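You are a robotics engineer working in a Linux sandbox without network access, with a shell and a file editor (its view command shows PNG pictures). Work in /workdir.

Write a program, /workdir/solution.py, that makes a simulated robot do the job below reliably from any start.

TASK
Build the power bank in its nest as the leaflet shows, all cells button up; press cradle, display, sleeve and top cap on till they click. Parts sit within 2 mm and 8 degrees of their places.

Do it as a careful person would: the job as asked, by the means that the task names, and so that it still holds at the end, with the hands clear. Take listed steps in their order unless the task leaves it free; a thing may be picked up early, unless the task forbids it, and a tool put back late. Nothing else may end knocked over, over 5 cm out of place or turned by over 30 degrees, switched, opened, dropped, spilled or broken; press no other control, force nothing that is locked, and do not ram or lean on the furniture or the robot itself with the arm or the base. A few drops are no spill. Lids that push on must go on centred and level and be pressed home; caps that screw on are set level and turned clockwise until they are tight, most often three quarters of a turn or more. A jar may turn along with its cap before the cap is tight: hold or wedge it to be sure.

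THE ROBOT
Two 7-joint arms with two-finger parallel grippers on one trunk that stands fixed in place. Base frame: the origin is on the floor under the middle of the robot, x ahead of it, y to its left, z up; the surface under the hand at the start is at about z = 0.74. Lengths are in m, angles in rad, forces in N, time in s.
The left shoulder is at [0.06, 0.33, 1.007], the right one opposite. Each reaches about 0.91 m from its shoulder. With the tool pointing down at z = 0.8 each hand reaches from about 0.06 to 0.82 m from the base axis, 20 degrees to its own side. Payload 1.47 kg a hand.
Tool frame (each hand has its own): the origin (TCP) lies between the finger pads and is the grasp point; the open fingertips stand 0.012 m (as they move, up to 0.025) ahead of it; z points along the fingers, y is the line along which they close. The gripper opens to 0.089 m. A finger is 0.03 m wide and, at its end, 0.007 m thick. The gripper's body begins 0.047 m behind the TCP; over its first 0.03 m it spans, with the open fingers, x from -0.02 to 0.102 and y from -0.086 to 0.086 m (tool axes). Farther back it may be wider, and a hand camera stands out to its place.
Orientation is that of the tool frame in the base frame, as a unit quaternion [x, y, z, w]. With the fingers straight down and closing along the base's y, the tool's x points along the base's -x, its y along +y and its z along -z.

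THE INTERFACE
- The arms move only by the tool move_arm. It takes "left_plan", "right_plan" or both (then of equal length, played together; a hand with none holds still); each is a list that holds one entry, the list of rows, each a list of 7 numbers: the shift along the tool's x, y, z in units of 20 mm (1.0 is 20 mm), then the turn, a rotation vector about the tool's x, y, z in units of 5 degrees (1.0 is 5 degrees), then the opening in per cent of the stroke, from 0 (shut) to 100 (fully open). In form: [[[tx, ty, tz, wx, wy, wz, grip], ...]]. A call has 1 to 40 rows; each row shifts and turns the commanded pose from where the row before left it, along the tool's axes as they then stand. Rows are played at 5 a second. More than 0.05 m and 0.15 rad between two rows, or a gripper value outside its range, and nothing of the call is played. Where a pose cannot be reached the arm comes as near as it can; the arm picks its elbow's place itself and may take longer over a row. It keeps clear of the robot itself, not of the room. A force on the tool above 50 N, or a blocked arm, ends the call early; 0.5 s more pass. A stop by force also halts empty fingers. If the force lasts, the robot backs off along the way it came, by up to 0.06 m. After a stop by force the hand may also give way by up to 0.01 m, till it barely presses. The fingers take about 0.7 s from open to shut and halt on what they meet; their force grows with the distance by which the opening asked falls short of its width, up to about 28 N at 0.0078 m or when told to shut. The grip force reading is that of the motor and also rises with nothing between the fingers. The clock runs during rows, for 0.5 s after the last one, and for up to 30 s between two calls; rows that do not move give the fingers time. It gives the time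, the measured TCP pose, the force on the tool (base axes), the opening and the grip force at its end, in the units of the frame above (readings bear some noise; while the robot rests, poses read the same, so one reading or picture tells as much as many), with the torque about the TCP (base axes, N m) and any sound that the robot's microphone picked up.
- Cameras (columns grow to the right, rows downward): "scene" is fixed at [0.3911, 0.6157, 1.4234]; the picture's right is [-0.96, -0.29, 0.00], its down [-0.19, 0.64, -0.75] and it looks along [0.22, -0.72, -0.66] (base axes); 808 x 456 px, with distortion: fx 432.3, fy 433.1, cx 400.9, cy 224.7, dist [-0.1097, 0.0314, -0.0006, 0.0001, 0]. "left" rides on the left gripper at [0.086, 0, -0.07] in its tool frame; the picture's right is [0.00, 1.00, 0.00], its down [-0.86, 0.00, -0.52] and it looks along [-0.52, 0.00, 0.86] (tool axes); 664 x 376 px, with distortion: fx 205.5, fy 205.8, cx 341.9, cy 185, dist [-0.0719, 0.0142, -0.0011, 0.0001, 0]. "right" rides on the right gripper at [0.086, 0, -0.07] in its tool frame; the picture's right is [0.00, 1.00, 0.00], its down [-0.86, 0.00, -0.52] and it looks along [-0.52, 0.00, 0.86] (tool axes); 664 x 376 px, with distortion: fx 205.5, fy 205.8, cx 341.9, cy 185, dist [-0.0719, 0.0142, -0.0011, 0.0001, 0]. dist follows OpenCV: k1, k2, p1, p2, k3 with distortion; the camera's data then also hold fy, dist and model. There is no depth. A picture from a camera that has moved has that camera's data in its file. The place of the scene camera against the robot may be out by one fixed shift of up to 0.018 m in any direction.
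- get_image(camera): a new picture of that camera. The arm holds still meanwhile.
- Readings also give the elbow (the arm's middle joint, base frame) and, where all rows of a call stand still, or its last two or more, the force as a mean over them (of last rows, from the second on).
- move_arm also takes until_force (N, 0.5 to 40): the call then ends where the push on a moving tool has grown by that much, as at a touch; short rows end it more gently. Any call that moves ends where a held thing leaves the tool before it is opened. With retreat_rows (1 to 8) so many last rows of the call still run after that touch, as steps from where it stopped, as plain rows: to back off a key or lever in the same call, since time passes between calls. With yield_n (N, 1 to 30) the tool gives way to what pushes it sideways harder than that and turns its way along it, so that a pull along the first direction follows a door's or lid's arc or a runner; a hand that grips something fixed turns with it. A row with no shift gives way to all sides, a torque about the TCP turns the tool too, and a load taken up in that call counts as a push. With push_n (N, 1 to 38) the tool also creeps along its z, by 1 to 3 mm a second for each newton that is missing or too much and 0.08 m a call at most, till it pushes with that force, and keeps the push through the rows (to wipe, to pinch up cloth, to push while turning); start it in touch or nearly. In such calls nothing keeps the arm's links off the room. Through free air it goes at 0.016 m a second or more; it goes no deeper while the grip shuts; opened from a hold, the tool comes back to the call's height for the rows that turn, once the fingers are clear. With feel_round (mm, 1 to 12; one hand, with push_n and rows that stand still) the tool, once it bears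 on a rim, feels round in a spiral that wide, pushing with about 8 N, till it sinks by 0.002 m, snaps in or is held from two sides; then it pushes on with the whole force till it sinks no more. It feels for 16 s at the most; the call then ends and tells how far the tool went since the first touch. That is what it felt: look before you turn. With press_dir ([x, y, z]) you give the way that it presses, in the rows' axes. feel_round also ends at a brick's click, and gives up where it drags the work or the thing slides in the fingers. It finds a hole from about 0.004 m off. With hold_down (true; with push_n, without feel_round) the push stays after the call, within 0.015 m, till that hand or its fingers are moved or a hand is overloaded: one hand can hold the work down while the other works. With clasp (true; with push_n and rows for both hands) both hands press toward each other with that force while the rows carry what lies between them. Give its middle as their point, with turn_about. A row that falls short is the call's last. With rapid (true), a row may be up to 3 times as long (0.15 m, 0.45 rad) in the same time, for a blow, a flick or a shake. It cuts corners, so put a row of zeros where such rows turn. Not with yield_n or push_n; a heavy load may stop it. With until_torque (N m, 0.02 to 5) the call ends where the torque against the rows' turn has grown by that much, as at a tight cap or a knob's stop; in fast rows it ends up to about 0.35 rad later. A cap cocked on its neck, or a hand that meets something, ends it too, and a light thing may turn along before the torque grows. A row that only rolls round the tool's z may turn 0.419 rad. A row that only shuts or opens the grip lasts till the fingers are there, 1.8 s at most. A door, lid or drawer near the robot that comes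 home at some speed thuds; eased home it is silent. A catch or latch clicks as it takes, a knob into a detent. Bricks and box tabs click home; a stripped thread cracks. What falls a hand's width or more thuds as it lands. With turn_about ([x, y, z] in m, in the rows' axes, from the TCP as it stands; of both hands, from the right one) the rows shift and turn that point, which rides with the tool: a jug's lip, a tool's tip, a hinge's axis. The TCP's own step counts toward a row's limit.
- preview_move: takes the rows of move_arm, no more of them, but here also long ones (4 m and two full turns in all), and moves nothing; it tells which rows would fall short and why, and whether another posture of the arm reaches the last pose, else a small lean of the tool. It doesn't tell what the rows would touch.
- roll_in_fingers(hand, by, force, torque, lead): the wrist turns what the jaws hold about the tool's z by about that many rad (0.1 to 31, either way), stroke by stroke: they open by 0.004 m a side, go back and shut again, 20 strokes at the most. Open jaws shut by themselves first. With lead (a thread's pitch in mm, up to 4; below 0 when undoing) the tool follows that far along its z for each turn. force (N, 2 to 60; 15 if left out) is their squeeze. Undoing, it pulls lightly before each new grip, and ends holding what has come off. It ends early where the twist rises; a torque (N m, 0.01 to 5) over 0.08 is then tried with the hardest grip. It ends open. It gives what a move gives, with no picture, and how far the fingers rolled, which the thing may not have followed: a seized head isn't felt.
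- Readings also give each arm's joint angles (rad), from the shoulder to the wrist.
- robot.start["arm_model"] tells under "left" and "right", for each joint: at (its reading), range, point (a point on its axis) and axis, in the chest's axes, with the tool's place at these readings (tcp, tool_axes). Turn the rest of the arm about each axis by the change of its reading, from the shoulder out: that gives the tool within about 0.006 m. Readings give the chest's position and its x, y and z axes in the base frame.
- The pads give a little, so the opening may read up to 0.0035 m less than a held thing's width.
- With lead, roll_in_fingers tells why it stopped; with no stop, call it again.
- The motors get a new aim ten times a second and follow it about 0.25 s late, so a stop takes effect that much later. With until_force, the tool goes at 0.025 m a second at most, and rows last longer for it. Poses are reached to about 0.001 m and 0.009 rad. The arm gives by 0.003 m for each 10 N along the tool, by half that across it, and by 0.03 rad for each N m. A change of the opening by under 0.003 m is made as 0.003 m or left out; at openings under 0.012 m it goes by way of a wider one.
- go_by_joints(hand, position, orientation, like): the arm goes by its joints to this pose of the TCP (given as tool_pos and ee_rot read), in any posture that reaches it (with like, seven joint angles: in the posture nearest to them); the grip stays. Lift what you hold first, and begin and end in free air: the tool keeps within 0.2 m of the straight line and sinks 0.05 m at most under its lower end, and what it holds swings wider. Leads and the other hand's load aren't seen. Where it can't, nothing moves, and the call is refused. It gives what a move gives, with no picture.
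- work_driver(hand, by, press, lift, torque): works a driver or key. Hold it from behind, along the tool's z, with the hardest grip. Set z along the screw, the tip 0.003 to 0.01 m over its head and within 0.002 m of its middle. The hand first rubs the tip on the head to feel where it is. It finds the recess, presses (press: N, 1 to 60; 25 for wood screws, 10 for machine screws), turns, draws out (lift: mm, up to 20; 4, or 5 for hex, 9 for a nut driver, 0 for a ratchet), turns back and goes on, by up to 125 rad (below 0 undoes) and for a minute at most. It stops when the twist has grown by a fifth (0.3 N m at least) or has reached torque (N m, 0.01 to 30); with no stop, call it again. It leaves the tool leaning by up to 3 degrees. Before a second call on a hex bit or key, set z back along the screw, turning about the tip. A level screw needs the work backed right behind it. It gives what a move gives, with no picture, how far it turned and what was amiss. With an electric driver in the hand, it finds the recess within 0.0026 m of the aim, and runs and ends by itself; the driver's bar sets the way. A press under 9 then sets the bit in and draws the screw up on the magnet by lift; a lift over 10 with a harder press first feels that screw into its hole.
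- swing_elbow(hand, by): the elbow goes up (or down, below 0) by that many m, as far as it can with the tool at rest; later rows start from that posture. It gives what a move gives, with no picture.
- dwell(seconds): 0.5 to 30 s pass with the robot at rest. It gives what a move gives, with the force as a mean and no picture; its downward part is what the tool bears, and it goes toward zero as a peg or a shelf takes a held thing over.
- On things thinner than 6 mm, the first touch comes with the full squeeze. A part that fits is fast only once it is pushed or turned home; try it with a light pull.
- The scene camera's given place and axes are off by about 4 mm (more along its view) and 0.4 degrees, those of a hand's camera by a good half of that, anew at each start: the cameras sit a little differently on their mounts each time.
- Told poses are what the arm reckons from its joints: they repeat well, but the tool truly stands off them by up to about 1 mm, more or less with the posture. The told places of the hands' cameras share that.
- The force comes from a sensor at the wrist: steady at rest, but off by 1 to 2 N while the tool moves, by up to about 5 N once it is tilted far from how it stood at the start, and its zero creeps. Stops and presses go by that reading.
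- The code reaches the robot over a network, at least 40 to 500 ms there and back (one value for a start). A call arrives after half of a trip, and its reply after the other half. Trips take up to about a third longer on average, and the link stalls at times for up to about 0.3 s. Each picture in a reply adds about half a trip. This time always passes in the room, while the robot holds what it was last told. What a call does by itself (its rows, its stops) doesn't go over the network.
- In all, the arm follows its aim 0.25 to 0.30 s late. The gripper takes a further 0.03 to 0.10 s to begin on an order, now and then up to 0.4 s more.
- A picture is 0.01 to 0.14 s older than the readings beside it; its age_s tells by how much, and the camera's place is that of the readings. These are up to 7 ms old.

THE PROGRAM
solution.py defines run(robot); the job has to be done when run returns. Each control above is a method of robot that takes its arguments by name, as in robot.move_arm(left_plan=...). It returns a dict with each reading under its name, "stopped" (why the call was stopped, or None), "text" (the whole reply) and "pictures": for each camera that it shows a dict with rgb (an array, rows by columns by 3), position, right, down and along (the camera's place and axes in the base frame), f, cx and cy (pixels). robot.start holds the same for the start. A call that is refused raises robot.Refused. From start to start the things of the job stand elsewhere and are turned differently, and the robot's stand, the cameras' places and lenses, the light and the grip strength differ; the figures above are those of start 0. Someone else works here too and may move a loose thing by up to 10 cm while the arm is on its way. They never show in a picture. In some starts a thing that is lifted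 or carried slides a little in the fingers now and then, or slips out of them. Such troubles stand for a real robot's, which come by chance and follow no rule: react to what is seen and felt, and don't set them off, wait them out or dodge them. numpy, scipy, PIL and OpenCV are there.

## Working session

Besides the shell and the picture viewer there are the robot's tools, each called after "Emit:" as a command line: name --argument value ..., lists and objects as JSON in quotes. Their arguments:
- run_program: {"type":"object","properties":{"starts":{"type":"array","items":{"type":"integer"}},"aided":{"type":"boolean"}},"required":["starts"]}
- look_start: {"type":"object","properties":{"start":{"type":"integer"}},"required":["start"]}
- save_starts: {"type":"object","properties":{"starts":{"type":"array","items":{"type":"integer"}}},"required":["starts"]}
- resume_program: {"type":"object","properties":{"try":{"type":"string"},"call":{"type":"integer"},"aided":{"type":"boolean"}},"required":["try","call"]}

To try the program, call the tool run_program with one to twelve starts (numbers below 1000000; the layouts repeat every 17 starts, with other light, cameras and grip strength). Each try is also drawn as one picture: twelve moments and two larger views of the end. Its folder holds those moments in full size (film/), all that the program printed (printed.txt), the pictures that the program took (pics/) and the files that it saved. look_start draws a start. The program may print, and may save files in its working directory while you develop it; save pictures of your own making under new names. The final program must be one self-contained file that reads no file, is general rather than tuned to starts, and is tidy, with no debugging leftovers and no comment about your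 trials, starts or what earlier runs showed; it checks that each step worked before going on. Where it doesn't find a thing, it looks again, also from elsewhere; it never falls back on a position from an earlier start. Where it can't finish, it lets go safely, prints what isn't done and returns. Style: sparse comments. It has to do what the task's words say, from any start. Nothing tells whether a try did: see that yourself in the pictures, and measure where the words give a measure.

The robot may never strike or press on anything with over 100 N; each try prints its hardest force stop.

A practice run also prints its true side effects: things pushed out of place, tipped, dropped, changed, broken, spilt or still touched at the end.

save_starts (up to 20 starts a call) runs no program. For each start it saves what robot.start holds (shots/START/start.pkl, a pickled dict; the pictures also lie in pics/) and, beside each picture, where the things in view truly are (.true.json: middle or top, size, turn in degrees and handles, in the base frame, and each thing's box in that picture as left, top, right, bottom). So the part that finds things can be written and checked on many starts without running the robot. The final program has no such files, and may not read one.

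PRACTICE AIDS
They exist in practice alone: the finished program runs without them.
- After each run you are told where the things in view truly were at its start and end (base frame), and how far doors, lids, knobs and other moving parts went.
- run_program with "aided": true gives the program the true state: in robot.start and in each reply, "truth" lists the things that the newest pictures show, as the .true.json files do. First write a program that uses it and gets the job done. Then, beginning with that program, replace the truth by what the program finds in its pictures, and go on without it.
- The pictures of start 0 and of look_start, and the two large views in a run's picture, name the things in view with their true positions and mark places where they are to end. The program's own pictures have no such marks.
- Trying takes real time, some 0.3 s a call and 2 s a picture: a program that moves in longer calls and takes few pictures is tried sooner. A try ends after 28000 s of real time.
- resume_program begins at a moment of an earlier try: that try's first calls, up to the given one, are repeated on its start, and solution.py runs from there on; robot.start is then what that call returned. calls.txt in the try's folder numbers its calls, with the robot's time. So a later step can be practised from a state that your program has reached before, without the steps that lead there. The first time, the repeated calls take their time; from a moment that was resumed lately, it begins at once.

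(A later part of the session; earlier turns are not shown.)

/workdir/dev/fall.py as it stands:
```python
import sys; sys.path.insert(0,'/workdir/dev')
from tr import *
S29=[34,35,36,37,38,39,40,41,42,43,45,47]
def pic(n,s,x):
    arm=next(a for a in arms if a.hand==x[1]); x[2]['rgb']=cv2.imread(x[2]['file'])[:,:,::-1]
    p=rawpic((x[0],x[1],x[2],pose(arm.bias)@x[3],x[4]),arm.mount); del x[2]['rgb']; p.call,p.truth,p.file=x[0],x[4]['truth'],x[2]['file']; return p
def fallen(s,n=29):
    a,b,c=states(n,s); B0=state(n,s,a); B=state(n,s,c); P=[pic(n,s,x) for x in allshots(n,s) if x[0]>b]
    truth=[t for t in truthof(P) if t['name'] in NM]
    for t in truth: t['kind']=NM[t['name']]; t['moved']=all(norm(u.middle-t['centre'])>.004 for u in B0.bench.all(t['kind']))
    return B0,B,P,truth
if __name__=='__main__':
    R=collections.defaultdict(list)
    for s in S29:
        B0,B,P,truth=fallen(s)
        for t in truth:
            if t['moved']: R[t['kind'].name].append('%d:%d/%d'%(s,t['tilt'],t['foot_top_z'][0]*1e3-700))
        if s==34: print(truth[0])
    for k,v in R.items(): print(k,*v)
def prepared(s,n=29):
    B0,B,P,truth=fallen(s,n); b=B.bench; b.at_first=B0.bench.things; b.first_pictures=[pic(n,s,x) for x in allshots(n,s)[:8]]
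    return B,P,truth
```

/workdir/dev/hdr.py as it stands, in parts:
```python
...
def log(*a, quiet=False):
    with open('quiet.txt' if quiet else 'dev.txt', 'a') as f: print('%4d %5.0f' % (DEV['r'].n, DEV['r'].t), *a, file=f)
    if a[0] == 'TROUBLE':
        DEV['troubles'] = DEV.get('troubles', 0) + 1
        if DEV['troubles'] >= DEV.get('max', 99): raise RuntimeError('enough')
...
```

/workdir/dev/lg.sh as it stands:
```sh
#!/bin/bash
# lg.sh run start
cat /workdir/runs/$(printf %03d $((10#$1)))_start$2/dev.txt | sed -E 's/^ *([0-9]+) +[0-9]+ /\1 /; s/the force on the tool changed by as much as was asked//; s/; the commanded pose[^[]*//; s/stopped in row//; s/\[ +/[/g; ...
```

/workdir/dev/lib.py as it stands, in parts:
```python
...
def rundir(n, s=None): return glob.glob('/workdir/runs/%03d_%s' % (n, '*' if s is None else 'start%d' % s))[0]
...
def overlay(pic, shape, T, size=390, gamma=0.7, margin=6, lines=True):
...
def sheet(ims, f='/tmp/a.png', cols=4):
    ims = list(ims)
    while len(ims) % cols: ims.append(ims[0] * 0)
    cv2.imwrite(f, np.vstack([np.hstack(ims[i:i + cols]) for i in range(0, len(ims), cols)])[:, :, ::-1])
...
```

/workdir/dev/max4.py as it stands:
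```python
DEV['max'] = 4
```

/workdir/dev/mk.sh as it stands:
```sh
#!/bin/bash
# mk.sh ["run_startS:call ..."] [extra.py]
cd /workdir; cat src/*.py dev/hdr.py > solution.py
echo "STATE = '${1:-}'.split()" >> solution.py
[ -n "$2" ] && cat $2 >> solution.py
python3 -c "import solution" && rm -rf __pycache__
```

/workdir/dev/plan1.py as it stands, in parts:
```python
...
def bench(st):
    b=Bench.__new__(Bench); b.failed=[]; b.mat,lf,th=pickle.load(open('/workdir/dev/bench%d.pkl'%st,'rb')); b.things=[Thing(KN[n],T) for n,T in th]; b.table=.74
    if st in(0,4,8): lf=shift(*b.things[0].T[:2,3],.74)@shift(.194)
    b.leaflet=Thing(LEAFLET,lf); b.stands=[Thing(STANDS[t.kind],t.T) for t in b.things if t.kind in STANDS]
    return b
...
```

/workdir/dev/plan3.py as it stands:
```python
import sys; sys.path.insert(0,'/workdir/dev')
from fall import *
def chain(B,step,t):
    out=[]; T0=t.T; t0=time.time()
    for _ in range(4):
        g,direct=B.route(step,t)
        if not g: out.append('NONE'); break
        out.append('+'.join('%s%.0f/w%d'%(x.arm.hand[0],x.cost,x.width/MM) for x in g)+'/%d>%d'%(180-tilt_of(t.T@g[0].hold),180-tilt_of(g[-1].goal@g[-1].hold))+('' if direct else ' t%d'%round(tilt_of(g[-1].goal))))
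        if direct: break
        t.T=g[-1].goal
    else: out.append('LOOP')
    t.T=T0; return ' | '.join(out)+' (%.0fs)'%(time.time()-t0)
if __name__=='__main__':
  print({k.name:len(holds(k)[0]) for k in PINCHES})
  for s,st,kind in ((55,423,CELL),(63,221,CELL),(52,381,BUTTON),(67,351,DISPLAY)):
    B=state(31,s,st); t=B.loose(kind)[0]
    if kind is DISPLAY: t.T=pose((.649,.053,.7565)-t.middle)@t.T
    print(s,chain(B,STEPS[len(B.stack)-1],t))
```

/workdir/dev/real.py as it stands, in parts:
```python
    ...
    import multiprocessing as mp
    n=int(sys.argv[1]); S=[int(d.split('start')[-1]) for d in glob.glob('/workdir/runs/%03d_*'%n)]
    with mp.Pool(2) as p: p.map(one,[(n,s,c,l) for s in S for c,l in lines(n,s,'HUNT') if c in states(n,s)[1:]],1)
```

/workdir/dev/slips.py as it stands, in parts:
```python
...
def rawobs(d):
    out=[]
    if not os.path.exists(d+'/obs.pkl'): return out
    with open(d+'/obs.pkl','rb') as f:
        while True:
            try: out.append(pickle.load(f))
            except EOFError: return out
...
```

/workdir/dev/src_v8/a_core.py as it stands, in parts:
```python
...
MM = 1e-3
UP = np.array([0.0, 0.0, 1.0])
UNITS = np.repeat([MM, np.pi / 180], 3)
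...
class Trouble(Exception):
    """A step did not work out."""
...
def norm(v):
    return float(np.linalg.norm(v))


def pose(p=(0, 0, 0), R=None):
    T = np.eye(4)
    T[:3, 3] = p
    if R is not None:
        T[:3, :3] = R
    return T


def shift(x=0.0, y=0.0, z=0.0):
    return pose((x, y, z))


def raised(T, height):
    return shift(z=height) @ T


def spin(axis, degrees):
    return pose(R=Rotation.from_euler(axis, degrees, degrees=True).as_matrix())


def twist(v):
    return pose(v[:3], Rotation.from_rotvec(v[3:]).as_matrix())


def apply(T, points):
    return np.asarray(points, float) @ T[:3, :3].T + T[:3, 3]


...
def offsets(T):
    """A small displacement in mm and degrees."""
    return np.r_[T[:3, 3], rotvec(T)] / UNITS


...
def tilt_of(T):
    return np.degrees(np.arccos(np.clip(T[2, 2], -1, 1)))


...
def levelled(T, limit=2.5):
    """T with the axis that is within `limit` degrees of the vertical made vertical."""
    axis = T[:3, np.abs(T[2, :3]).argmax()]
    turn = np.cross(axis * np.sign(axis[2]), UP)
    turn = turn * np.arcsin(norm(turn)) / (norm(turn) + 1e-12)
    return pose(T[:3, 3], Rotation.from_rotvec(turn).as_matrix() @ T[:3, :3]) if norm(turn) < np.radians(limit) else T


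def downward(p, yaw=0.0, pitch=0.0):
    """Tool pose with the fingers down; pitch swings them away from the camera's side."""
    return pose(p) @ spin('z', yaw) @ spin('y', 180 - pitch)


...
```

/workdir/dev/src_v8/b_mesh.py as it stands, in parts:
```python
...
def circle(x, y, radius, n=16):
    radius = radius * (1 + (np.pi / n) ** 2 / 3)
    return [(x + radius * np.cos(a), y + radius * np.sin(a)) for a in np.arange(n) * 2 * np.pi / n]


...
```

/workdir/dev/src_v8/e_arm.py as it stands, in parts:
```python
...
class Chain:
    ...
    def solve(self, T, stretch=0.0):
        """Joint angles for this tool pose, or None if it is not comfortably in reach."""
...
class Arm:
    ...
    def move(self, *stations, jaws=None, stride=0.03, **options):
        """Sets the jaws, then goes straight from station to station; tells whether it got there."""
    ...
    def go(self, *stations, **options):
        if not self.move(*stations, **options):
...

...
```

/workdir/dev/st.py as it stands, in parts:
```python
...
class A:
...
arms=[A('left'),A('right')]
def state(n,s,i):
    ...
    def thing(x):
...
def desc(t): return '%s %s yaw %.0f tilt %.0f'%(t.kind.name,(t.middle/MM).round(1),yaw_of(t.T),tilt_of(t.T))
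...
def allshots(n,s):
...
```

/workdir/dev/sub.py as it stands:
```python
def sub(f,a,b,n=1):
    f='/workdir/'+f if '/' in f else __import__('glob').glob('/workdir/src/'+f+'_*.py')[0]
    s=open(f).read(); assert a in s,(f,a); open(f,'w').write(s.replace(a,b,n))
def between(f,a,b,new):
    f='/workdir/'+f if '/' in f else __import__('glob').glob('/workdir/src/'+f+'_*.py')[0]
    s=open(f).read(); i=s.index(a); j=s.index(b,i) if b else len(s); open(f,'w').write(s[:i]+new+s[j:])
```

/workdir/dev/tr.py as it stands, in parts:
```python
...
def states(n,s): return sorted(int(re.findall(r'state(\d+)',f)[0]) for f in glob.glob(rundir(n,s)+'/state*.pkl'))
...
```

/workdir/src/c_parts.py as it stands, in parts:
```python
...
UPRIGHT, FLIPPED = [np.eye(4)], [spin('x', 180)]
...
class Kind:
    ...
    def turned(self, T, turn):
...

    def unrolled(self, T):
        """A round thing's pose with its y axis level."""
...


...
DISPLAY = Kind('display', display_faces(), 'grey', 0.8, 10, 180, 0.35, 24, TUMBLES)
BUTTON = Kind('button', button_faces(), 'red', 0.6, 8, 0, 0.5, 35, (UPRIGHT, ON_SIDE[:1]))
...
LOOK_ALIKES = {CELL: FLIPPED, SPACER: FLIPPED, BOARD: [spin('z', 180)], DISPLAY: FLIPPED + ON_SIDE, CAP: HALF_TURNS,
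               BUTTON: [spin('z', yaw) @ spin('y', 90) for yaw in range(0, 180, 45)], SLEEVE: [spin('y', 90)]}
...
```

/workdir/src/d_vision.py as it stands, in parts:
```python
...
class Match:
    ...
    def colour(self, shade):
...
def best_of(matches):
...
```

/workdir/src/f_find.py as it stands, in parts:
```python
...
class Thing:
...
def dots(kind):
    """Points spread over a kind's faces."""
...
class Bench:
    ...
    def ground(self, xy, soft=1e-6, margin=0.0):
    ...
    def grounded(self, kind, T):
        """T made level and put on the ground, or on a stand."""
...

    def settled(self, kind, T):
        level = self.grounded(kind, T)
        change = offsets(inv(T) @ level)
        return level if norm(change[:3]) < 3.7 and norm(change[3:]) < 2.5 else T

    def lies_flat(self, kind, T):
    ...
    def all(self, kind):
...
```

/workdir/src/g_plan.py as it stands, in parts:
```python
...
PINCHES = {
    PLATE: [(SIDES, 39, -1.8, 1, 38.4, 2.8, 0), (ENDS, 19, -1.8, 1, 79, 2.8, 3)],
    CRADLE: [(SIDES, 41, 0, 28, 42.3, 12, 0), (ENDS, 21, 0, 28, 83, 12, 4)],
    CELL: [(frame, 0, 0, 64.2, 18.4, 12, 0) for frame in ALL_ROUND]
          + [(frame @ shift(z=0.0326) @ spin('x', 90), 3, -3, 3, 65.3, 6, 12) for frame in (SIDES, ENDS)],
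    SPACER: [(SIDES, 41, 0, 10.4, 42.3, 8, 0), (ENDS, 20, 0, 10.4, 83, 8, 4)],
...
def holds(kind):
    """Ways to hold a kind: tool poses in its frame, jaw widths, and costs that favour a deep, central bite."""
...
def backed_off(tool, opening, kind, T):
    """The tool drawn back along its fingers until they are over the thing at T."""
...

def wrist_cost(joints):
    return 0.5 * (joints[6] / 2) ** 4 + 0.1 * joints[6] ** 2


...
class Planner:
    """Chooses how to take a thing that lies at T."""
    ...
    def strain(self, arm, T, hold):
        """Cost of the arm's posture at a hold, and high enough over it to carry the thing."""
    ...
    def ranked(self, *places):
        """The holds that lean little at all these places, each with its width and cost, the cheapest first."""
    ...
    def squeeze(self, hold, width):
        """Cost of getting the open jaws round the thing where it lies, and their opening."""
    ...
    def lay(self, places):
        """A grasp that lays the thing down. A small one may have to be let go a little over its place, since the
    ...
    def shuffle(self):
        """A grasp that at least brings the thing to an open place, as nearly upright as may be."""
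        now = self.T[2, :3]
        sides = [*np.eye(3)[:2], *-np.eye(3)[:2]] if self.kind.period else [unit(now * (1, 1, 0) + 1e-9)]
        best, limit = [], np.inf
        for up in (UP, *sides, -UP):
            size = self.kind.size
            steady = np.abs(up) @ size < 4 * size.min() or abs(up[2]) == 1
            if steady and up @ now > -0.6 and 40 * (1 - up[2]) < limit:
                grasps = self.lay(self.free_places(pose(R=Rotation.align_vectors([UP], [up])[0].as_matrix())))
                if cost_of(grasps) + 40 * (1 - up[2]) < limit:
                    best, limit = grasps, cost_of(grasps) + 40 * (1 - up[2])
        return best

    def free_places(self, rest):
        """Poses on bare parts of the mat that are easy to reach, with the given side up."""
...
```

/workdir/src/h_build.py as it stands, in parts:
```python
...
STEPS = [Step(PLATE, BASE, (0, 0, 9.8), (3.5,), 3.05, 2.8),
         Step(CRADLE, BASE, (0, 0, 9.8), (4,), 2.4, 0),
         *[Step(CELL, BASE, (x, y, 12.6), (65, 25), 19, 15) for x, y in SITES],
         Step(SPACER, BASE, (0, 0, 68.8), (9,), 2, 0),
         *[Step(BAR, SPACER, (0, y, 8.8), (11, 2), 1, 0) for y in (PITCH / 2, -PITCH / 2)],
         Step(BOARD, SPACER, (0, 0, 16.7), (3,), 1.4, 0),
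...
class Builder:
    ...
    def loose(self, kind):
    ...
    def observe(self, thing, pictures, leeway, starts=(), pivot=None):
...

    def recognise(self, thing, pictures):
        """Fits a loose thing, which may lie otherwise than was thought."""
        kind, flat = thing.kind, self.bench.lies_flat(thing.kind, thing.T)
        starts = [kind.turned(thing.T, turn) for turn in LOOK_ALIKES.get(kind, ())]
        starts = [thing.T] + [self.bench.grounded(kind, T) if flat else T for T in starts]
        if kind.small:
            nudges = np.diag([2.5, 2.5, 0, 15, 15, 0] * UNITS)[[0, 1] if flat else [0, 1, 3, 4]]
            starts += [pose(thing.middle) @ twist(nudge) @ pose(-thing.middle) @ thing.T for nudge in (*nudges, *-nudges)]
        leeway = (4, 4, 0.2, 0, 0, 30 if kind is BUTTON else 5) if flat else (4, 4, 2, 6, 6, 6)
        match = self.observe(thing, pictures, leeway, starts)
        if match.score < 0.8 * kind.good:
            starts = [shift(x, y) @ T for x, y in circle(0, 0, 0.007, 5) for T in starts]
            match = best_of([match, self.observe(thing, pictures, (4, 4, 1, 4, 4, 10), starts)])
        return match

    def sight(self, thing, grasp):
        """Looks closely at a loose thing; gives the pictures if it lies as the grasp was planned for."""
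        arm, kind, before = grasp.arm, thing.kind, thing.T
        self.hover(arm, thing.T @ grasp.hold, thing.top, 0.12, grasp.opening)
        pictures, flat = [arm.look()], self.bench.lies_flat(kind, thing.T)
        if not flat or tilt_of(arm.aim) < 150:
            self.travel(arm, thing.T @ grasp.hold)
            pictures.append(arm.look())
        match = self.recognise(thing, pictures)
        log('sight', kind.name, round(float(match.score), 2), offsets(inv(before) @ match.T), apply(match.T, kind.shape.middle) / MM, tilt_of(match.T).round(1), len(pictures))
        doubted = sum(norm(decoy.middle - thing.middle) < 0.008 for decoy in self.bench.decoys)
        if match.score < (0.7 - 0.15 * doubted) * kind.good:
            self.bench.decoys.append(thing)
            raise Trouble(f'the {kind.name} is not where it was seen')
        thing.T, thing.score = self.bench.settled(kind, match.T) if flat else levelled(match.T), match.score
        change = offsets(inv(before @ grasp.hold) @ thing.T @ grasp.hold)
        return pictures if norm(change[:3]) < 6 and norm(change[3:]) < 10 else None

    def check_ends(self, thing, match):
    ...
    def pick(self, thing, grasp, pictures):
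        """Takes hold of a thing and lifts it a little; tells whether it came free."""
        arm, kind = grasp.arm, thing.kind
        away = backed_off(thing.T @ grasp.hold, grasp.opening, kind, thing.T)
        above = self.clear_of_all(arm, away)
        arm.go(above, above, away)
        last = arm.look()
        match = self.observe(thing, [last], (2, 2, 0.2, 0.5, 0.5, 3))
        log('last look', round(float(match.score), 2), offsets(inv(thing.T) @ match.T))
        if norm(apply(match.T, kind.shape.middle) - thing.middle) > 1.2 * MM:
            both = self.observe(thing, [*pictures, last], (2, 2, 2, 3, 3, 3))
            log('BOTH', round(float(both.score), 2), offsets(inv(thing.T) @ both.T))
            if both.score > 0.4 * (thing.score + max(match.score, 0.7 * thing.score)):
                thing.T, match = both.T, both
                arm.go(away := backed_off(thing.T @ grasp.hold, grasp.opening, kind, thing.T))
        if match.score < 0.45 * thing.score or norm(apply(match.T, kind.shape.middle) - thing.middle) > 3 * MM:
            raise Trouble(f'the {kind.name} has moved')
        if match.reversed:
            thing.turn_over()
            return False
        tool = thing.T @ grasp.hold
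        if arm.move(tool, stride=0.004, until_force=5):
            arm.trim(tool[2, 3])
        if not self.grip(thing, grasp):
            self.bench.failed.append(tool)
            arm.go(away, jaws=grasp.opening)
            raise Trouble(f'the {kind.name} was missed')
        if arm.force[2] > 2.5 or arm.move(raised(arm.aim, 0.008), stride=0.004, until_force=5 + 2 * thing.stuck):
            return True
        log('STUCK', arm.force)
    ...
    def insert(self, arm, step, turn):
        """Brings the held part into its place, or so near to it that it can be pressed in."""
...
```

```bash
cd /workdir && python3 - <<'E'
import sys; sys.path.insert(0,'dev')
from sub import *
between('h',"        starts = [kind.turned(thing.T, turn) for turn in LOOK_ALIKES","        leeway = (4, 4, 0.2","""        starts = [kind.turned(thing.T, turn) for turn in LOOK_ALIKES.get(kind, ())]
        if kind.small:
            nudges = np.diag([2.5, 2.5, 0, 15, 15, 0] * UNITS)[[0, 1] if flat else [0, 1, 3, 4]]
            starts += [pose(thing.middle) @ twist(nudge) @ pose(-thing.middle) @ thing.T for nudge in (*nudges, *-nudges)]
        starts = [thing.T] + [(self.bench.grounded if flat else self.bench.afloat)(kind, T) for T in starts]
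""")
sub('f',"""    def settled(self""","""    def afloat(self, kind, T):
        \"\"\"T raised out of the ground.\"\"\"
        points = apply(T, dots(kind))
        return raised(T, (self.ground(points[:, :2], MM) - points[:, 2]).max(initial=0))

    def settled(self""")
E
time python3 dev/resight.py 31,32,33 display button "top cap" cell | grep -v "1>179"
```

```text
31/55:144 cell 0.45>0.44 tilt 9>172 (0) err [-164.3   46.     3.3] > [-164.    46.1    3.1] 0.3s
31/64:200 cell 0.42>0.41 tilt 9>170 (0) err [-15.9 142.3   3.7] > [-14.  143.    5.2] 0.2s
31/64:570 display 0.31>0.35 tilt 0>0 (0) err [-0.2  2.7 -0.3] > [ 0.3  0.8 -0.3] 0.3s
32/69:318 display 0.42>0.47 tilt 8>21 (18) err [-0.6  0.7 -1.9] > [-0.2  0.4  0.3] 0.7s
33/81:323 display 0.32>0.40 tilt 0>0 (0) err [-0.5  2.4 -0.4] > [-0.2  0.2 -0.4] 0.2s
33/86:387 display 0.33>0.32 tilt 5>16 (18) err [-0.8  0.7 -3.1] > [-0.8  2.7  1.9] 0.7s
33/86:434 display 0.79>0.77 tilt 0>180 (180) err [0.8 1.4 0.9] > [0.8 1.4 0.9] 0.2s
33/87:426 button 0.58>0.62 tilt 0>90 (90) err [-0.8  0.3 -0.8] > [-1.5 -0.5 -0.6] 0.4s
33/88:323 display 0.48>0.49 tilt 1>8 (0) err [-0.  -0.1  0.3] > [-0.1  1.9  3.9] 0.6s
real	0m41.443s
user	1m19.813s
sys	0m0.488s
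```

```bash
cd /workdir && cat > /tmp/d3.py <<'E'
import sys; sys.path.insert(0,'/workdir/dev')
from fall import *
ims=[]
for n,s,c in ((31,55,144),(31,64,200)):
    o=[o for o in rawobs(rundir(n,s)) if o['call']==c][0]; st=max(x for x in states(n,s) if x<c); B=state(n,s,st); k=KN[o['kind']]
    t=min(B.loose(k),key=lambda t:norm(t.T-o['T0'])); P=[pic(n,s,x) for x in allshots(n,s) if st<x[0]<=c][-2:]
    print(desc(t),[(x['centre'],x['tilt']) for x in P[-1].truth if norm(x['centre']-t.middle)<.01])
    for T in (t.T,k.turned(t.T,FLIPPED[0])):
        m=B.observe(t,P,(4,4,2,6,6,6),[T]); print(round(m.score,3),m.reversed,m.colour('ring'),m.colour('foot'),m.contrast,[ {k:round(float(v)) for k,v in zip(m.shape.shades,r['area']) if v>0} for r in m.results])
    for p in P: ims.append(overlay(p,k.shape,o['T'],size=240,lines=False))
sheet(ims)
E
python3 /tmp/d3.py
```

```text
cell [607.7 -48.2 781.4] yaw 93 tilt 6 []
0.373 True [ 72.118 100.354  91.136] [nan nan nan] 12.025560760498047 [{'pole': 148, 'pole:0': 2, 'ring': 415, 'shoulder': 329, 'wrap': 7}, {'pole': 76, 'pole:0': 8, 'ring': 208, 'shoulder': 174, 'wrap': 402}]
0.456 False [nan nan nan] [69.126 99.283 89.729] 9.410158920288085 [{'foot': 801, 'wrap': 123}, {'foot': 409, 'wrap': 491}]
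cell [607.6 -48.3 781.8] yaw -70 tilt 6 []
0.344 True [ 73.098 101.721  81.054] [nan nan nan] 12.53203659057617 [{'pole': 134, 'pole:0': 2, 'ring': 376, 'shoulder': 299, 'wrap': 19}, {'pole': 71, 'pole:0': 8, 'ring': 194, 'shoulder': 164, 'wrap': 402}]
0.433 False [nan nan nan] [ 73.505 102.484  82.189] 20.37469444274902 [{'foot': 753, 'wrap': 105}, {'foot': 412, 'wrap': 442}]
```

View /tmp/a.png

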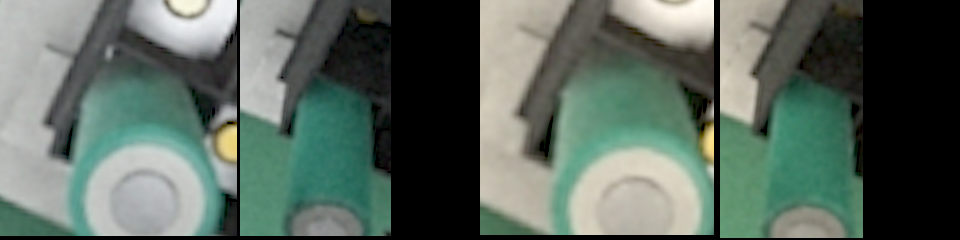

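```bash
cd /workdir && python3 - <<'E'
import sys; sys.path.insert(0,'dev')
from sub import *
between('f',"    def afloat(","    def settled(","")
between('h',"    def recognise(","    def sight(",'''    def recognise(self, thing, pictures, flat):
        """Fits a loose thing, which may lie otherwise than was thought."""
        kind = thing.kind
        starts = [kind.turned(thing.T, turn) for turn in LOOK_ALIKES.get(kind, ())]
        starts = [thing.T] + [self.bench.grounded(kind, T) if flat else T for T in starts]
        if kind.small:
            nudges = np.diag([2.5, 2.5, 3, 15, 15, 0] * UNITS)[:2 if flat else 5]
            starts += [pose(thing.middle) @ twist(nudge) @ pose(-thing.middle) @ thing.T for nudge in (*nudges, *-nudges)]
        leeway = (4, 4, 0.2, 0, 0, 30 if kind is BUTTON else 5) if flat else (4, 4, 2.5, 6, 6, 6)
        match = self.observe(thing, pictures, leeway, starts)
        if match.score < 0.8 * kind.good:
            starts = [shift(x, y) @ T for x, y in circle(0, 0, 0.007, 5) for T in starts]
            match = best_of([match, self.observe(thing, pictures, (4, 4, 1, 4, 4, 10), starts)])
        return match

''')
sub('h',"self.recognise(thing, pictures)","self.recognise(thing, pictures, flat)")
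E
cat > dev/resight.py <<'E'
import sys; sys.path.insert(0,'/workdir/dev')
from fall import *
def one(a):
    n,s=a; out=[]; seen=set(); R=rawobs(rundir(n,s))
    for o in R:
        if o['kind'] not in sys.argv[2:] or o['who'] not in ('sight','recognise') or o['call'] in seen: continue
        c=o['call']; seen.add(c); st=max(x for x in states(n,s) if x<c); B=state(n,s,st); k=KN[o['kind']]
        t=min(B.loose(k),key=lambda t:norm(t.T-o['T0'])); flat=B.bench.lies_flat(k,t.T); pk=[x for x in R if x['who']=='pick' and c<x['call']<c+4]
        if flat and not os.environ.get('FLAT') or not pk: continue
        P=[pic(n,s,x) for x in allshots(n,s) if st<x[0]<=c][-2:]; L=[pic(n,s,x) for x in allshots(n,s) if x[0]==pk[0]['call']]
        tr=[x for p in P+L for x in p.truth if NM.get(x['name']) is k and norm(x['centre']-t.middle)<.012]
        if not tr: continue
        m=B.recognise(t,P,flat); t.T=B.bench.settled(k,m.T) if flat else levelled(m.T); m2=B.recognise(t,P+L,False)
        f=lambda T:'%2.0f %s'%(tilt_of(T),((Thing(k,T).middle-tr[0]['centre'])/MM).round(1))
        out.append('%d/%d:%d %s true %s | old %s | %.2f %s | %.2f %s'%(n,s,c,k.name[:4],tr[0]['tilt'],f(pk[-1]['T']),m.score,f(m.T),m2.score,f(m2.T)))
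    return out
import multiprocessing as mp
S=[(int(d.split('/')[-1][:3]),int(d.split('start')[-1])) for n in map(int,sys.argv[1].split(',')) for d in sorted(glob.glob('/workdir/runs/%03d_*'%n))]
with mp.Pool(2) as p:
    for r in p.map(one,S,1):
        for x in r: print(re.sub(' +',' ',x))
E
time python3 dev/resight.py 31,32,33 display button "top cap"
```

```text
31/51:425 butt true 0 | old 0 [0. 0.6 0.4] | 0.71 0 [-0.4 0.2 0.4] | 0.67 0 [-0.3 0.3 -0.2]
31/52:318 disp true 18 | old 11 [-0.7 0.6 -0. ] | 0.49 18 [-1.1 0.6 -2.6] | 0.53 19 [-0.6 -0.1 0.5]
31/52:344 butt true 0 | old 0 [-0.1 0.1 1.5] | 0.73 0 [0. 0.2 1.6] | 0.54 1 [0. 0. 2.1]
31/56:303 disp true 0 | old 0 [0.2 0.3 0.3] | 0.59 2 [0.2 0.5 0.3] | 0.64 1 [0.2 0.4 0.5]
31/58:349 disp true 0 | old 0 [-2.3 1.2 -0.1] | 0.61 2 [-1.5 1.3 -0.3] | 0.62 2 [-1.1 1.5 1.2]
31/65:314 disp true 0 | old 3 [ 0.6 -0.1 0.2] | 0.62 3 [0.6 0.2 0.2] | 0.61 2 [ 0.5 0.2 -0.1]
31/66:705 top true 0 | old 1 [-0.8 0.5 1.1] | 0.63 1 [-0.6 0.6 1.6] | 0.60 0 [-0.5 0.5 0.5]
31/67:310 disp true 0 | old 0 [-0.7 0.8 -1.5] | 0.63 1 [-0.3 0.2 -1.8] | 0.63 1 [-0.1 0.2 -0.5]
32/68:374 butt true 0 | old 0 [-0.2 -0.1 0.7] | 0.73 0 [-0.4 0.4 0.9] | 0.69 1 [-0.3 0.1 1.2]
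32/69:318 disp true 18 | old 8 [-0.4 -0.4 -1.8] | 0.47 21 [-0.5 -0.3 -1.8] | 0.52 18 [0.4 0.2 0.3]
32/69:343 butt true 0 | old 0 [-0.4 0.4 0.3] | 0.72 1 [-0.5 0.4 0.3] | 0.68 1 [-0.5 0.4 0.2]
32/69:446 top true 0 | old 0 [0.2 0.4 0.9] | 0.62 0 [-0.1 0.7 0.9] | 0.60 0 [0.1 0.5 0.9]
32/70:449 disp true 0 | old 0 [1.5 1.6 0.2] | 0.63 2 [1.6 1. 0. ] | 0.63 3 [1.9 0.8 1.2]
32/73:324 disp true 0 | old 0 [0.2 0.5 1.2] | 0.60 1 [-0.2 0.5 1.4] | 0.64 1 [0. 0.3 0.9]
32/75:346 disp true 0 | old 0 [0.8 0.3 1.4] | 0.60 1 [0.2 0.6 1.6] | 0.59 1 [0.2 0.3 0.4]
32/76:351 disp true 0 | old 0 [-0.7 0.3 0.2] | 0.52 2 [-0.2 0.3 0.3] | 0.49 1 [-0.6 0.2 0.2]
32/77:398 disp true 22 | old 23 [-0.3 0.5 0.2] | 0.57 23 [-0.4 0.9 0. ] | 0.62 21 [-0.2 1.1 0.6]
32/80:416 top true 0 | old 1 [0.1 0.3 1. ] | 0.63 1 [0.5 0.2 2.2] | 0.62 1 [0.1 0.3 1. ]
33/75:305 disp true 0 | old 0 [-0.5 0.5 -0.6] | 0.62 1 [ 0.2 0.6 -0.7] | 0.62 1 [0.5 0.7 0.6]
33/84:322 disp true 0 | old 3 [-0.8 0.4 -1.1] | 0.64 3 [-0.7 -0.3 -1.2] | 0.62 2 [-0.3 -0. -0.3]
33/85:330 butt true 0 | old 0 [-0.2 -0.3 0. ] | 0.73 0 [-0. 0.5 -0. ] | 0.66 1 [-0. 0.3 0.6]
33/86:387 disp true 18 | old 5 [-0.8 -0.1 -3.1] | 0.34 5 [-0.6 0.4 -3.4] | 0.47 15 [0.7 1.5 1.3]
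33/86:511 disp true 180 | old 0 [0.5 0.8 1.4] | 0.73 179 [0.5 0.6 1.3] | 0.73 179 [0.6 0.6 1.4]
33/86:593 disp true 180 | old 0 [-0.2 0.6 1.3] | 0.72 179 [-0.3 1.1 1.3] | 0.72 179 [-0.2 1.1 0.9]
33/86:674 disp true 180 | old 0 [0.6 0.8 1.4] | 0.72 179 [0.5 0.5 1.4] | 0.73 179 [0.5 0.5 1.6]
33/86:758 disp true 180 | old 0 [0.1 0.9 0.6] | 0.75 179 [0.1 1. 0.6] | 0.75 179 [0.1 1.1 0.4]
33/86:838 disp true 180 | old 0 [1.1 1. 1.2] | 0.71 179 [0.8 0.7 1.2] | 0.70 179 [0.9 0.7 1.3]
33/86:919 disp true 180 | old 0 [0.2 1.2 1. ] | 0.73 179 [0.3 1. 1. ] | 0.74 180 [0.3 1.1 1.1]
33/87:316 disp true 0 | old 0 [-1. -1. -0.8] | 0.64 2 [-1.3 -0.9 -0.8] | 0.63 2 [-1.2 -0.8 -0.8]
33/87:426 butt true 90 | old 0 [-0.2 1.1 -0.8] | 0.62 90 [-1.5 -0.5 -0.6] | 0.63 90 [-1.4 -0.6 -0.5]
33/87:471 butt true 90 | old 90 [-0.9 -1. -0.4] | 0.64 89 [-1.1 -1. -1.3] | 0.61 91 [-0.9 -0.9 -0.2]
33/88:323 disp true 0 | old 0 [ 0.5 -0.3 0.3] | 0.48 8 [-0.1 1. 1.4] | 0.49 2 [0.2 0.1 0.6]
33/90:418 disp true 0 | old 0 [ 0.5 -1.6 -2.5] | 0.54 1 [ 0.6 -0.9 -2.6] | 0.57 2 [ 0.6 -0.7 -1.4]
33/90:568 top true 0 | old 1 [ 1.2 -1. -0.1] | 0.50 1 [ 1. -0.9 0.4] | 0.50 1 [ 0.9 -0.6 -0.8]
real	0m40.935s
user	1m11.231s
sys	0m0.463s
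```

```bash
cd /workdir && python3 - <<'E'
import sys; sys.path.insert(0,'dev')
from sub import *
between('h',"        if norm(apply(match.T, kind.shape.middle) - thing.middle) > 1.2 * MM:","        tool = thing.T @ grasp.hold\n        if arm.move(tool, stride","""        unsure = match.reversed or kind.small and not self.bench.lies_flat(kind, thing.T)
        if unsure or norm(apply(match.T, kind.shape.middle) - thing.middle) > 1.2 * MM:
            both = self.recognise(thing, [*pictures, last], flat=False)
            log('BOTH', round(float(both.score), 2), offsets(inv(thing.T) @ both.T))
            if both.score > 0.4 * (thing.score + max(match.score, 0.7 * thing.score)):
                before, thing.T, match = thing.T, levelled(both.T), both
                if not still_suits(grasp, before, thing.T):
                    return False
                arm.go(away := backed_off(thing.T @ grasp.hold, grasp.opening, kind, thing.T))
        if match.score < 0.45 * thing.score or norm(apply(match.T, kind.shape.middle) - thing.middle) > 3 * MM:
            raise Trouble(f'the {kind.name} has moved')
""")
sub('h',"""        change = offsets(inv(before @ grasp.hold) @ thing.T @ grasp.hold)
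        return pictures if norm(change[:3]) < 6 and norm(change[3:]) < 10 else None
""","""        return pictures if still_suits(grasp, before, thing.T) else None
""")
sub('g',"def wrist_cost(","""def still_suits(grasp, before, now):
    change = offsets(inv(before @ grasp.hold) @ now @ grasp.hold)
    return norm(change[:3]) < 6 and norm(change[3:]) < 10


def wrist_cost(""")
E
cat > /tmp/p4.py <<'E'
import sys; sys.path.insert(0,'/workdir/dev')
from plan3 import *
t0=time.time(); print({k.name:len(holds(k)[0]) for k in PINCHES},time.time()-t0)
print(states(33,87)[-12:])
for s,st,kind in ((86,431,DISPLAY),(87,468,BUTTON),(87,514,BUTTON)):
    st=max(x for x in states(33,s) if x<=st)
    B=state(33,s,st); t=B.loose(kind)[0]; print(desc(t))
    for turn in (np.eye(4),spin('x',180),spin('x',90),spin('y',90)):
        T=t.T; t.T=B.bench.grounded(kind,kind.turned(kind.unrolled(T),turn)); print(s,round(tilt_of(t.T)),chain(B,STEPS[len(B.stack)-1],t)); t.T=T
E
python3 /tmp/p4.py
```

```text
{'contact plate': 2540, 'cradle': 3828, 'cell': 20464, 'spacer': 3072, 'contact bar': 1668, 'charging board': 2424, 'display': 2916, 'button': 14784, 'sleeve': 11060, 'top cap': 2060} 1.8663723468780518
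[381, 421, 466, 514, 530, 543, 555, 568, 581, 627, 653, 679]
display [599.7 427.1 745.9] yaw 33 tilt 0
86 0 l1/w14/0>0 (0s)
86 180 l6/w24+r5/w14/0>10 t0 | l1/w14/0>0 (16s)
86 90 l18/w24/60>30 t0 | l1/w14/0>0 (2s)
86 90 l0/w14/0>0 t90 | l20/w14/29>60 t0 | l1/w14/0>0 (16s)
button [734.  244.1 749.8] yaw -142 tilt 90
87 90 l18/w8/44>45 t0 | l2/w8/0>0 (11s)
87 90 l3/w8/0>0 t90 | l1/w8/0>0 t90 | l1/w8/0>0 t90 | l1/w8/0>0 t90 | LOOP (95s)
87 90 l18/w8/44>45 t0 | l2/w8/0>0 (11s)
87 0 l2/w8/0>0 (2s)
button [695.8 251.4 749.8] yaw -30 tilt 90
87 90 l1/w8/0>0 t90 | l1/w8/0>0 t90 | l22/w8/29>59 t0 | l1/w8/0>0 (76s)
87 90 l18/w8/45>45 t0 | l2/w8/0>0 (11s)
87 90 l18/w8/45>45 t0 | l2/w8/0>0 (10s)
87 0 l1/w8/0>0 (2s)
```

```bash
cd /workdir && python3 - <<'E'
import sys; sys.path.insert(0,'dev')
from sub import *
sub('g','''"""A grasp that at least brings the thing to an open place, as nearly upright as may be."""''','''"""A grasp that at least brings the thing to an open place: upright, or else with its top toward the robot."""''')
sub('g',"""                grasps = self.lay(self.free_places(pose(R=Rotation.align_vectors([UP], [up])[0].as_matrix())))
""","""                places = self.free_places(pose(R=Rotation.align_vectors([UP], [up])[0].as_matrix()))
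                grasps = self.lay([T for T in places if up[2] or T[0, 2] < -0.6])
""")
E
python3 /tmp/p4.py; dev/mk.sh "033_start86:431 033_start87:466" dev/max4.py
```

```text
{'contact plate': 2540, 'cradle': 3828, 'cell': 20464, 'spacer': 3072, 'contact bar': 1668, 'charging board': 2424, 'display': 2916, 'button': 14784, 'sleeve': 11060, 'top cap': 2060} 1.8235647678375244
[381, 421, 466, 514, 530, 543, 555, 568, 581, 627, 653, 679]
display [599.7 427.1 745.9] yaw 33 tilt 0
86 0 l1/w14/0>0 (0s)
86 180 l6/w24+r5/w14/0>10 t0 | l1/w14/0>0 (15s)
86 90 l18/w24/60>30 t0 | l1/w14/0>0 (2s)
86 90 l2/w14/0>0 t90 | l15/w14/44>45 t0 | l1/w14/0>0 (19s)
button [734.  244.1 749.8] yaw -142 tilt 90
87 90 l18/w8/44>45 t0 | l2/w8/0>0 (11s)
87 90 l3/w8/0>0 t90 | l1/w8/0>0 t90 | l1/w8/0>0 t90 | l1/w8/0>0 t90 | LOOP (93s)
87 90 l18/w8/44>45 t0 | l2/w8/0>0 (11s)
87 0 l2/w8/0>0 (3s)
button [695.8 251.4 749.8] yaw -30 tilt 90
87 90 l1/w8/0>0 t90 | l1/w8/0>0 t90 | l22/w8/29>59 t0 | l1/w8/0>0 (81s)
87 90 l18/w8/45>45 t0 | l2/w8/0>0 (12s)
87 90 l18/w8/45>45 t0 | l2/w8/0>0 (11s)
87 0 l1/w8/0>0 (3s)
```

Emit:
resume_program --try "033_start86" --call 431 --aided true

```text
start 86: the program ran to its end; ended at 994 s after 197 calls; force stops 0; side effects: none; picture: runs/036_start86/film.png
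truly, at the start (base frame, m): contact plate middle [0.495, 0.145, 0.755], turned -90.0 degrees; lithium cell middle [0.621, -0.125, 0.778], turned 166.0 degrees; lithium cell middle [0.732, 0.035, 0.778], turned -177.0 degrees; lithium cell middle [0.568, -0.186, 0.778], turned -28.0 degrees; lithium cell middle [0.73, -0.246, 0.778], turned 179.0 degrees; lithium cell middle [0.729, -0.12, 0.778], turned 6.0 degrees; lithium cell middle [0.621, -0.05, 0.778], turned 30.0 degrees; lithium cell middle [0.61, -0.183, 0.778], turned 137.0 degrees; lithium cell middle [0.685, -0.253, 0.778], turned 20.0 degrees; cell spacer middle [0.671, 0.054, 0.756], turned -60.0 degrees; contact bar middle [0.485, 0.27, 0.758], turned -90.0 degrees; contact bar middle [0.53, 0.27, 0.758], turned -90.0 degrees; charging board middle [0.6, 0.27, 0.76], turned -90.0 degrees; power button cap middle [0.733, 0.192, 0.751], turned 35.0 degrees; cell cradle middle [0.65, 0.159, 0.76], turned 111.0 degrees; charge display middle [0.652, 0.362, 0.749], turned -114.0 degrees
truly, at the end (base frame, m): charge display middle [0.57, 0.009, 0.838], turned 90.0 degrees; metal sleeve middle [0.57, 0.015, 0.797], turned 89.0 degrees; top cap middle [0.57, 0.015, 0.841], turned -91.0 degrees
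the power bank is built
```

```bash
cd /workdir && W=130 dev/lg.sh 36 86 | grep -v "push\|in hand\|track" | head -70; cat > /tmp/p5.py <<'E'
import sys; sys.path.insert(0,'/workdir/dev')
from plan3 import *
B=state(33,87,466); t=B.loose(BUTTON)[0]; kind=BUTTON
t.T=B.bench.grounded(kind,kind.turned(kind.unrolled(t.T),spin('x',180))); print(t.T)
P=Planner(B.bench,B.arms,t); g=P.shuffle(); print(g[0].goal); t.T=g[0].goal
P=Planner(B.bench,B.arms,t); pl=P.free_places(np.eye(4)); R=P.ranked(t.T,pl[0]); print(len(R))
c=collections.Counter()
for hold,w,cost in R:
    c[(round(180-tilt_of(t.T@hold)),min(P.strain(a,t.T,hold) for a in B.arms)<np.inf,P.squeeze(hold,w)[0]<np.inf)]+=1
print(sorted(c.items()))
E
python3 /tmp/p5.py
```

```text
431 == STEP 14 display cpu 1
431 grasp left direct 0.6 [-0. 0. 28.47] 0 14
434 sight display 0.76 [0.33 -0.03 9.51 -180. 0.25 -0.] [599.96 427.26 745.9] 180.0 1
434 == STEP 14 display cpu 1
434 grasp left STAGE 6.0 [0. 0. -20.81] 0 24
434 grasp right STAGE 5.1 [-4.62 0. 29.37] 10 14
437 sight display 0.67 [-0.31 0.14 0.01 -0. 0. -0.59] [599.77 426.97 745.9] 180.0 1
439 last look 0.63 [-0.16 0.16 0.04 0. -0.01 0.29]
441 gripped 24.1 [-0. -0.24 -0.22] [0. -0.1 0.3]
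450 offered 0.81 [0.22 0.12 0.27 -0.81 -0.26 -0.35] [0. -0.5 -0.4]
452 offered 0.71 [0.06 -0.14 -0.05 -0.31 -0.19 -0.04] [-0.2 -0.5 -0.1]
454 gripped 14.0 [-0.2 0.02 -0.5] [-0.1 -0.3 -0.3]
454 taken True [-0.1 -0.3 -0.3]
456 received 0.86 [-0.24 -0.02 -0.22 0.38 -0.5 -0.07]
464 set down [0.07 0.14 0.21] [0.2 -0.3 0.3]
465 == STEP 14 display cpu 17
465 grasp left direct 0.9 [-0. 0. 28.47] 0 14
470 sight display 0.46 [-1.11 0.18 -0. 0. -0. 0.12] [561.55 187.71 751.9] 0.0 1
472 last look 0.59 [0.56 0.27 -0. -0. 0.05 -0.4]
476 gripped 14.0 [0.14 0.05 0.22] [0. -0.1 0.2]
484 lower [-0.13 -0.36 1.02] [0. 0.1 0.9]
487 >>> heard: snap
489 == STEP 15 button cpu 18
489 grasp left direct 1.5 [-5.66 -5.66 28.31] 0 9
494 sight button 0.71 [0.78 -0.56 -0.12 -0.68 0.79 0.] [733.36 192.78 752.07] 1.0 2
496 last look 0.54 [0.2 0.16 -0. -0.01 0. 0.]
496 BOTH 0.66 [-0. -0.28 0.05 -2.37 0.69 0.01]
499 gripped 8.6 [0.08 -0.14 -0.41] [0.1 -0.4 0.3]
507 lower [0.71 -0.69 -0.62] [-0.2 -0.1 0.6]
509 inspect button 0.72 [0.18 0.22 -0.58 -0.02 -0.46 -0.] 0.62
509 == STEP 16 sleeve cpu 23
509 grasp right direct 12.9 [-28. 22.86 41.] 0 82
509 grasp left direct 1.9 [8. 0. 85.05] 0 47
514 sight sleeve 0.67 [-0.26 -0.63 0.77 0. -0.31 -0.] [505.83 -216.95 769.71] 90.0 1
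516 last look 0.86 [0.15 -0.21 0.09 -0.11 -0.09 -1.34]
521 gripped 81.7 [-0.29 0.03 0.3] [-0.4 -0.4 -0.2]
529 offered 0.71 [1. 0.28 -0.84 -0.07 0.24 -0.62] [0.1 -0.1 0.]
531 offered 0.69 [-0.01 -0.01 0.27 0.02 -0.11 -0.1] [0.1 -0.2 0.]
533 gripped 46.8 [0.22 -0.02 -0.3] [0.2 -0.3 0.3]
533 taken True [0.2 -0.3 0.3]
535 received 0.58 [0.32 -0.12 0.34 -0.01 -0.14 -0.21]
544 lower [0.14 0.57 68.47] [-0.2 0.2 0.4]
545 FEEL [-1.86 0.67 -0.63] [1.6 0.2 2.6] 
567 REGRIP 47.2 [-0.6 0. 0.5]
568 == STEP 16 sleeve cpu 41
568 grasp left direct 1.1 [-0.82 -0.26 -2.55] 0 47
568 grasp right direct 0.7 [-0. 0. 85.05] 0 47
576 offered 0.69 [0.95 -0.06 -0.22 -0.19 -0.03 -0.24] [-0.3 -0.3 -0.4]
578 offered 0.68 [-0.27 0.41 0.49 0.1 -0.03 0.13] [-0.3 -0.6 -0.6]
580 gripped 46.8 [0.47 -0.17 -0.02] [-0.4 -0.3 -0.4]
580 taken True [-0.4 -0.3 -0.4]
582 received 0.73 [-0.72 -0.1 0.62 0.08 0.32 -0.25]
592 lower [-0.28 -0.32 0.72] [-0.1 -0.3 0.4]
595 >>> heard: snap
597 == STEP 17 top cap cpu 47
597 grasp right direct 1.3 [2.78 0. 28.77] 10 47
602 sight top cap 0.64 [-0.74 0.34 -0.12 0.03 0.58 -0.07] [452.66 -99.06 753.51] 0.6 2
604 last look 0.64 [-0.13 0.25 0.01 -0.1 0.51 0.05]
609 gripped 46.8 [-0.72 0.29 -0.23] [0. -0.5 -0.3]
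616 lower [0.06 -0.25 1.99] [-0.2 -0.3 0.5]
618 inspect top cap 0.5 [0.59 0.02 0.68 0.12 -0.25 0.07] 0.41
620 TOUCH [-0.06 0.29 1.61] [-0.1 -0.4 0.4]
624 >>> heard: snap
628 END cpu 50
[[ 0.    -0.791  0.612  0.731]
 [-0.    -0.612 -0.791  0.248]
 [ 1.    -0.    -0.     0.75 ]
 [ 0.     0.     0.     1.   ]]
[[ 0.     0.5   -0.866  0.618]
 [-0.     0.866  0.5    0.165]
 [ 1.     0.     0.     0.75 ]
 [ 0.     0.     0.     1.   ]]
1074
[((30, False, False), 30), ((30, False, np.True_), 8), ((33, False, False), 38), ((33, np.True_, False), 38), ((41, np.True_, False), 76), ((45, False, False), 144), ((45, False, np.True_), 10), ((47, False, False), 154), ((47, np.True_, False), 154), ((52, False, False), 154), ((52, np.True_, False), 154), ((60, False, False), 37), ((60, False, np.True_), 1), ((61, False, False), 76)]
```

```bash
cd /workdir && cat > /tmp/p6.py <<'E'
import sys; sys.path.insert(0,'/workdir/dev')
from st import *
a=arms[0]
for x,y in ((.45,.25),(.45,.05),(.55,.15),(.65,.25),(.65,.05),(.55,-.05)):
    print(x,y,[yaw for yaw in range(0,360,30) if any(all(a.chain.solve(downward((x,y,z),yaw+f,p)) is not None for z in (.77,.87)) for f,p in ((0,-45),(180,45)))], (downward((x,y,0),0,-45)[:3,2]*-1).round(1))
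E
python3 /tmp/p6.py
```

```text
0.45 0.25 [0, 30, 60, 90, 120, 210, 240, 270, 300, 330] [ 0.7 -0.   0.7]
0.45 0.05 [0, 30, 60, 90, 180, 210, 240, 270, 300, 330] [ 0.7 -0.   0.7]
0.55 0.15 [0, 30, 60, 90, 120, 210, 240, 270, 300] [ 0.7 -0.   0.7]
0.65 0.25 [60, 90, 120, 150, 210, 240, 270] [ 0.7 -0.   0.7]
0.65 0.05 [60, 90, 120, 180, 210, 240] [ 0.7 -0.   0.7]
0.55 -0.05 [60, 90, 120, 180, 210, 240] [ 0.7 -0.   0.7]
```

```bash
cd /workdir && python3 - <<'E'
import sys; sys.path.insert(0,'dev')
from sub import *
sub('g','upright, or else with its top toward the robot.','upright, or else with its top to the left or right.')
sub('g',"if up[2] or T[0, 2] < -0.6]","if up[2] or abs(T[1, 2]) > 0.9]")
E
python3 /tmp/p4.py | tail -10; dev/mk.sh "033_start87:466" dev/max4.py
```

```text
button [734.  244.1 749.8] yaw -142 tilt 90
87 90 l18/w8/44>45 t0 | l2/w8/0>0 (14s)
87 90 l3/w8/0>0 t90 | l1/w8/0>0 t90 | l1/w8/0>0 t90 | l1/w8/0>0 t90 | LOOP (117s)
87 90 l18/w8/44>45 t0 | l2/w8/0>0 (12s)
87 0 l2/w8/0>0 (3s)
button [695.8 251.4 749.8] yaw -30 tilt 90
87 90 l1/w8/0>0 t90 | l1/w8/0>0 t90 | l22/w8/29>59 t0 | l1/w8/0>0 (82s)
87 90 l18/w8/45>45 t0 | l2/w8/0>0 (12s)
87 90 l18/w8/45>45 t0 | l2/w8/0>0 (11s)
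87 0 l1/w8/0>0 (3s)
```

Emit:
resume_program --try "033_start87" --call 466 --aided true

```text
start 87: the program ran to its end; ended at 1257 s after 174 calls; force stops 0; side effects: none; picture: runs/037_start87/film.png
truly, at the start (base frame, m): contact plate middle [0.495, 0.145, 0.755], turned -90.0 degrees; lithium cell middle [0.692, -0.018, 0.778], turned 59.0 degrees; lithium cell middle [0.638, -0.025, 0.778], turned -165.0 degrees; lithium cell middle [0.739, 0.033, 0.778], turned 79.0 degrees; lithium cell middle [0.655, -0.304, 0.778], turned 73.0 degrees; lithium cell middle [0.652, 0.022, 0.778], turned -6.0 degrees; lithium cell middle [0.578, -0.098, 0.778], turned -131.0 degrees; lithium cell middle [0.564, -0.142, 0.778], turned -80.0 degrees; lithium cell middle [0.698, -0.239, 0.778], turned -132.0 degrees; cell spacer middle [0.682, 0.112, 0.756], turned -171.0 degrees; contact bar middle [0.485, 0.27, 0.758], turned -90.0 degrees; contact bar middle [0.53, 0.27, 0.758], turned -90.0 degrees; charging board middle [0.6, 0.27, 0.76], turned -90.0 degrees; power button cap middle [0.7, 0.188, 0.751], turned -147.0 degrees; cell cradle middle [0.57, 0.145, 0.76], turned -90.0 degrees; charge display middle [0.555, 0.347, 0.751], turned -56.0 degrees
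truly, at the end (base frame, m): charging board middle [0.57, 0.015, 0.837], turned -89.0 degrees; power button cap middle [0.571, -0.014, 0.838], turned -23.0 degrees; charge display middle [0.57, 0.009, 0.838], turned -90.0 degrees; metal sleeve middle [0.57, 0.015, 0.797], turned 90.0 degrees; top cap middle [0.57, 0.015, 0.841], turned -89.0 degrees
the power bank is built
```

```bash
cd /workdir && W=130 dev/lg.sh 37 87 | grep -v "push\|in hand\|track" | head -30
```

```text
466 == STEP 15 button cpu 1
466 grasp left STAGE 18.1 [0. 24.12 17.15] 45 9
471 sight button 0.64 [0.15 -0.19 -0.63 -0.47 0.24 0.] [734.21 243.52 749.64] 89.5 2
473 last look 0.63 [-1.11 -0. -0.22 -0. 0.1 0.]
473 BOTH 0.6 [-0.8 -0.43 -0.16 -0.56 -0.11 -0.]
479 gripped 8.8 [0.45 0.17 -0.45] [-3.2 0. 4.7]
485 set down [-12.03 -0.02 -13.21] [-0.3 0.1 -2.1]
486 == STEP 15 button cpu 9
486 grasp left direct 1.6 [-5.66 5.66 28.31] 0 9
490 sight button 0.76 [0.66 0.81 0. 0. 0. 0.] [472.11 66.72 750.54] 0.0 1
492 last look 0.63 [-0.76 0.17 -0.01 -0.01 -0. -0.]
494 gripped 8.8 [0.15 0.35 -0.13] [-0.4 0.2 -0.2]
500 lower [0.66 -0.94 -0.39] [-0.2 -0.2 0.1]
502 inspect button 0.65 [0.15 0.4 -0.19 0. 0.24 -0.] 0.53
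502 == STEP 16 sleeve cpu 14
502 grasp right direct 12.6 [-24. 22.86 41.] 0 82
502 grasp left direct 3.6 [12. 0. 85.05] 0 47
509 sight sleeve 0.76 [-0.23 -1.63 0.71 -0.75 -0.18 -3.29] [455.11 -216.52 767.59] 89.2 2
511 last look 0.79 [1.63 0.9 0.21 0.62 0.17 1.53]
511 BOTH 0.75 [0.35 0.42 0.06 0.2 0.5 1.81]
517 gripped 81.5 [0.43 -0.14 -0.19] [0.4 0.6 0.4]
526 offered 0.66 [1.01 0.3 1.2 -0.62 -0.46 -0.01] [-1.7 0.1 2.5]
528 offered 0.63 [-0.79 -0.17 2.25 0.06 0.39 0.47] [-1.7 0.1 2.4]
530 gripped 46.7 [-0.47 0.36 -0.71] [-1.5 0.1 2.6]
530 taken True [-1.5 0.1 2.6]
532 received 0.64 [-0.4 0.04 -1.37 0.36 0.19 0.13]
542 lower [0.64 0.39 -0.58] [0. -0.3 0.4]
562 REGRIP 46.7 [-0.2 0.1 -0.6]
563 == STEP 16 sleeve cpu 28
563 grasp left direct 1.1 [0.41 -0.06 -1.65] 0 47
```

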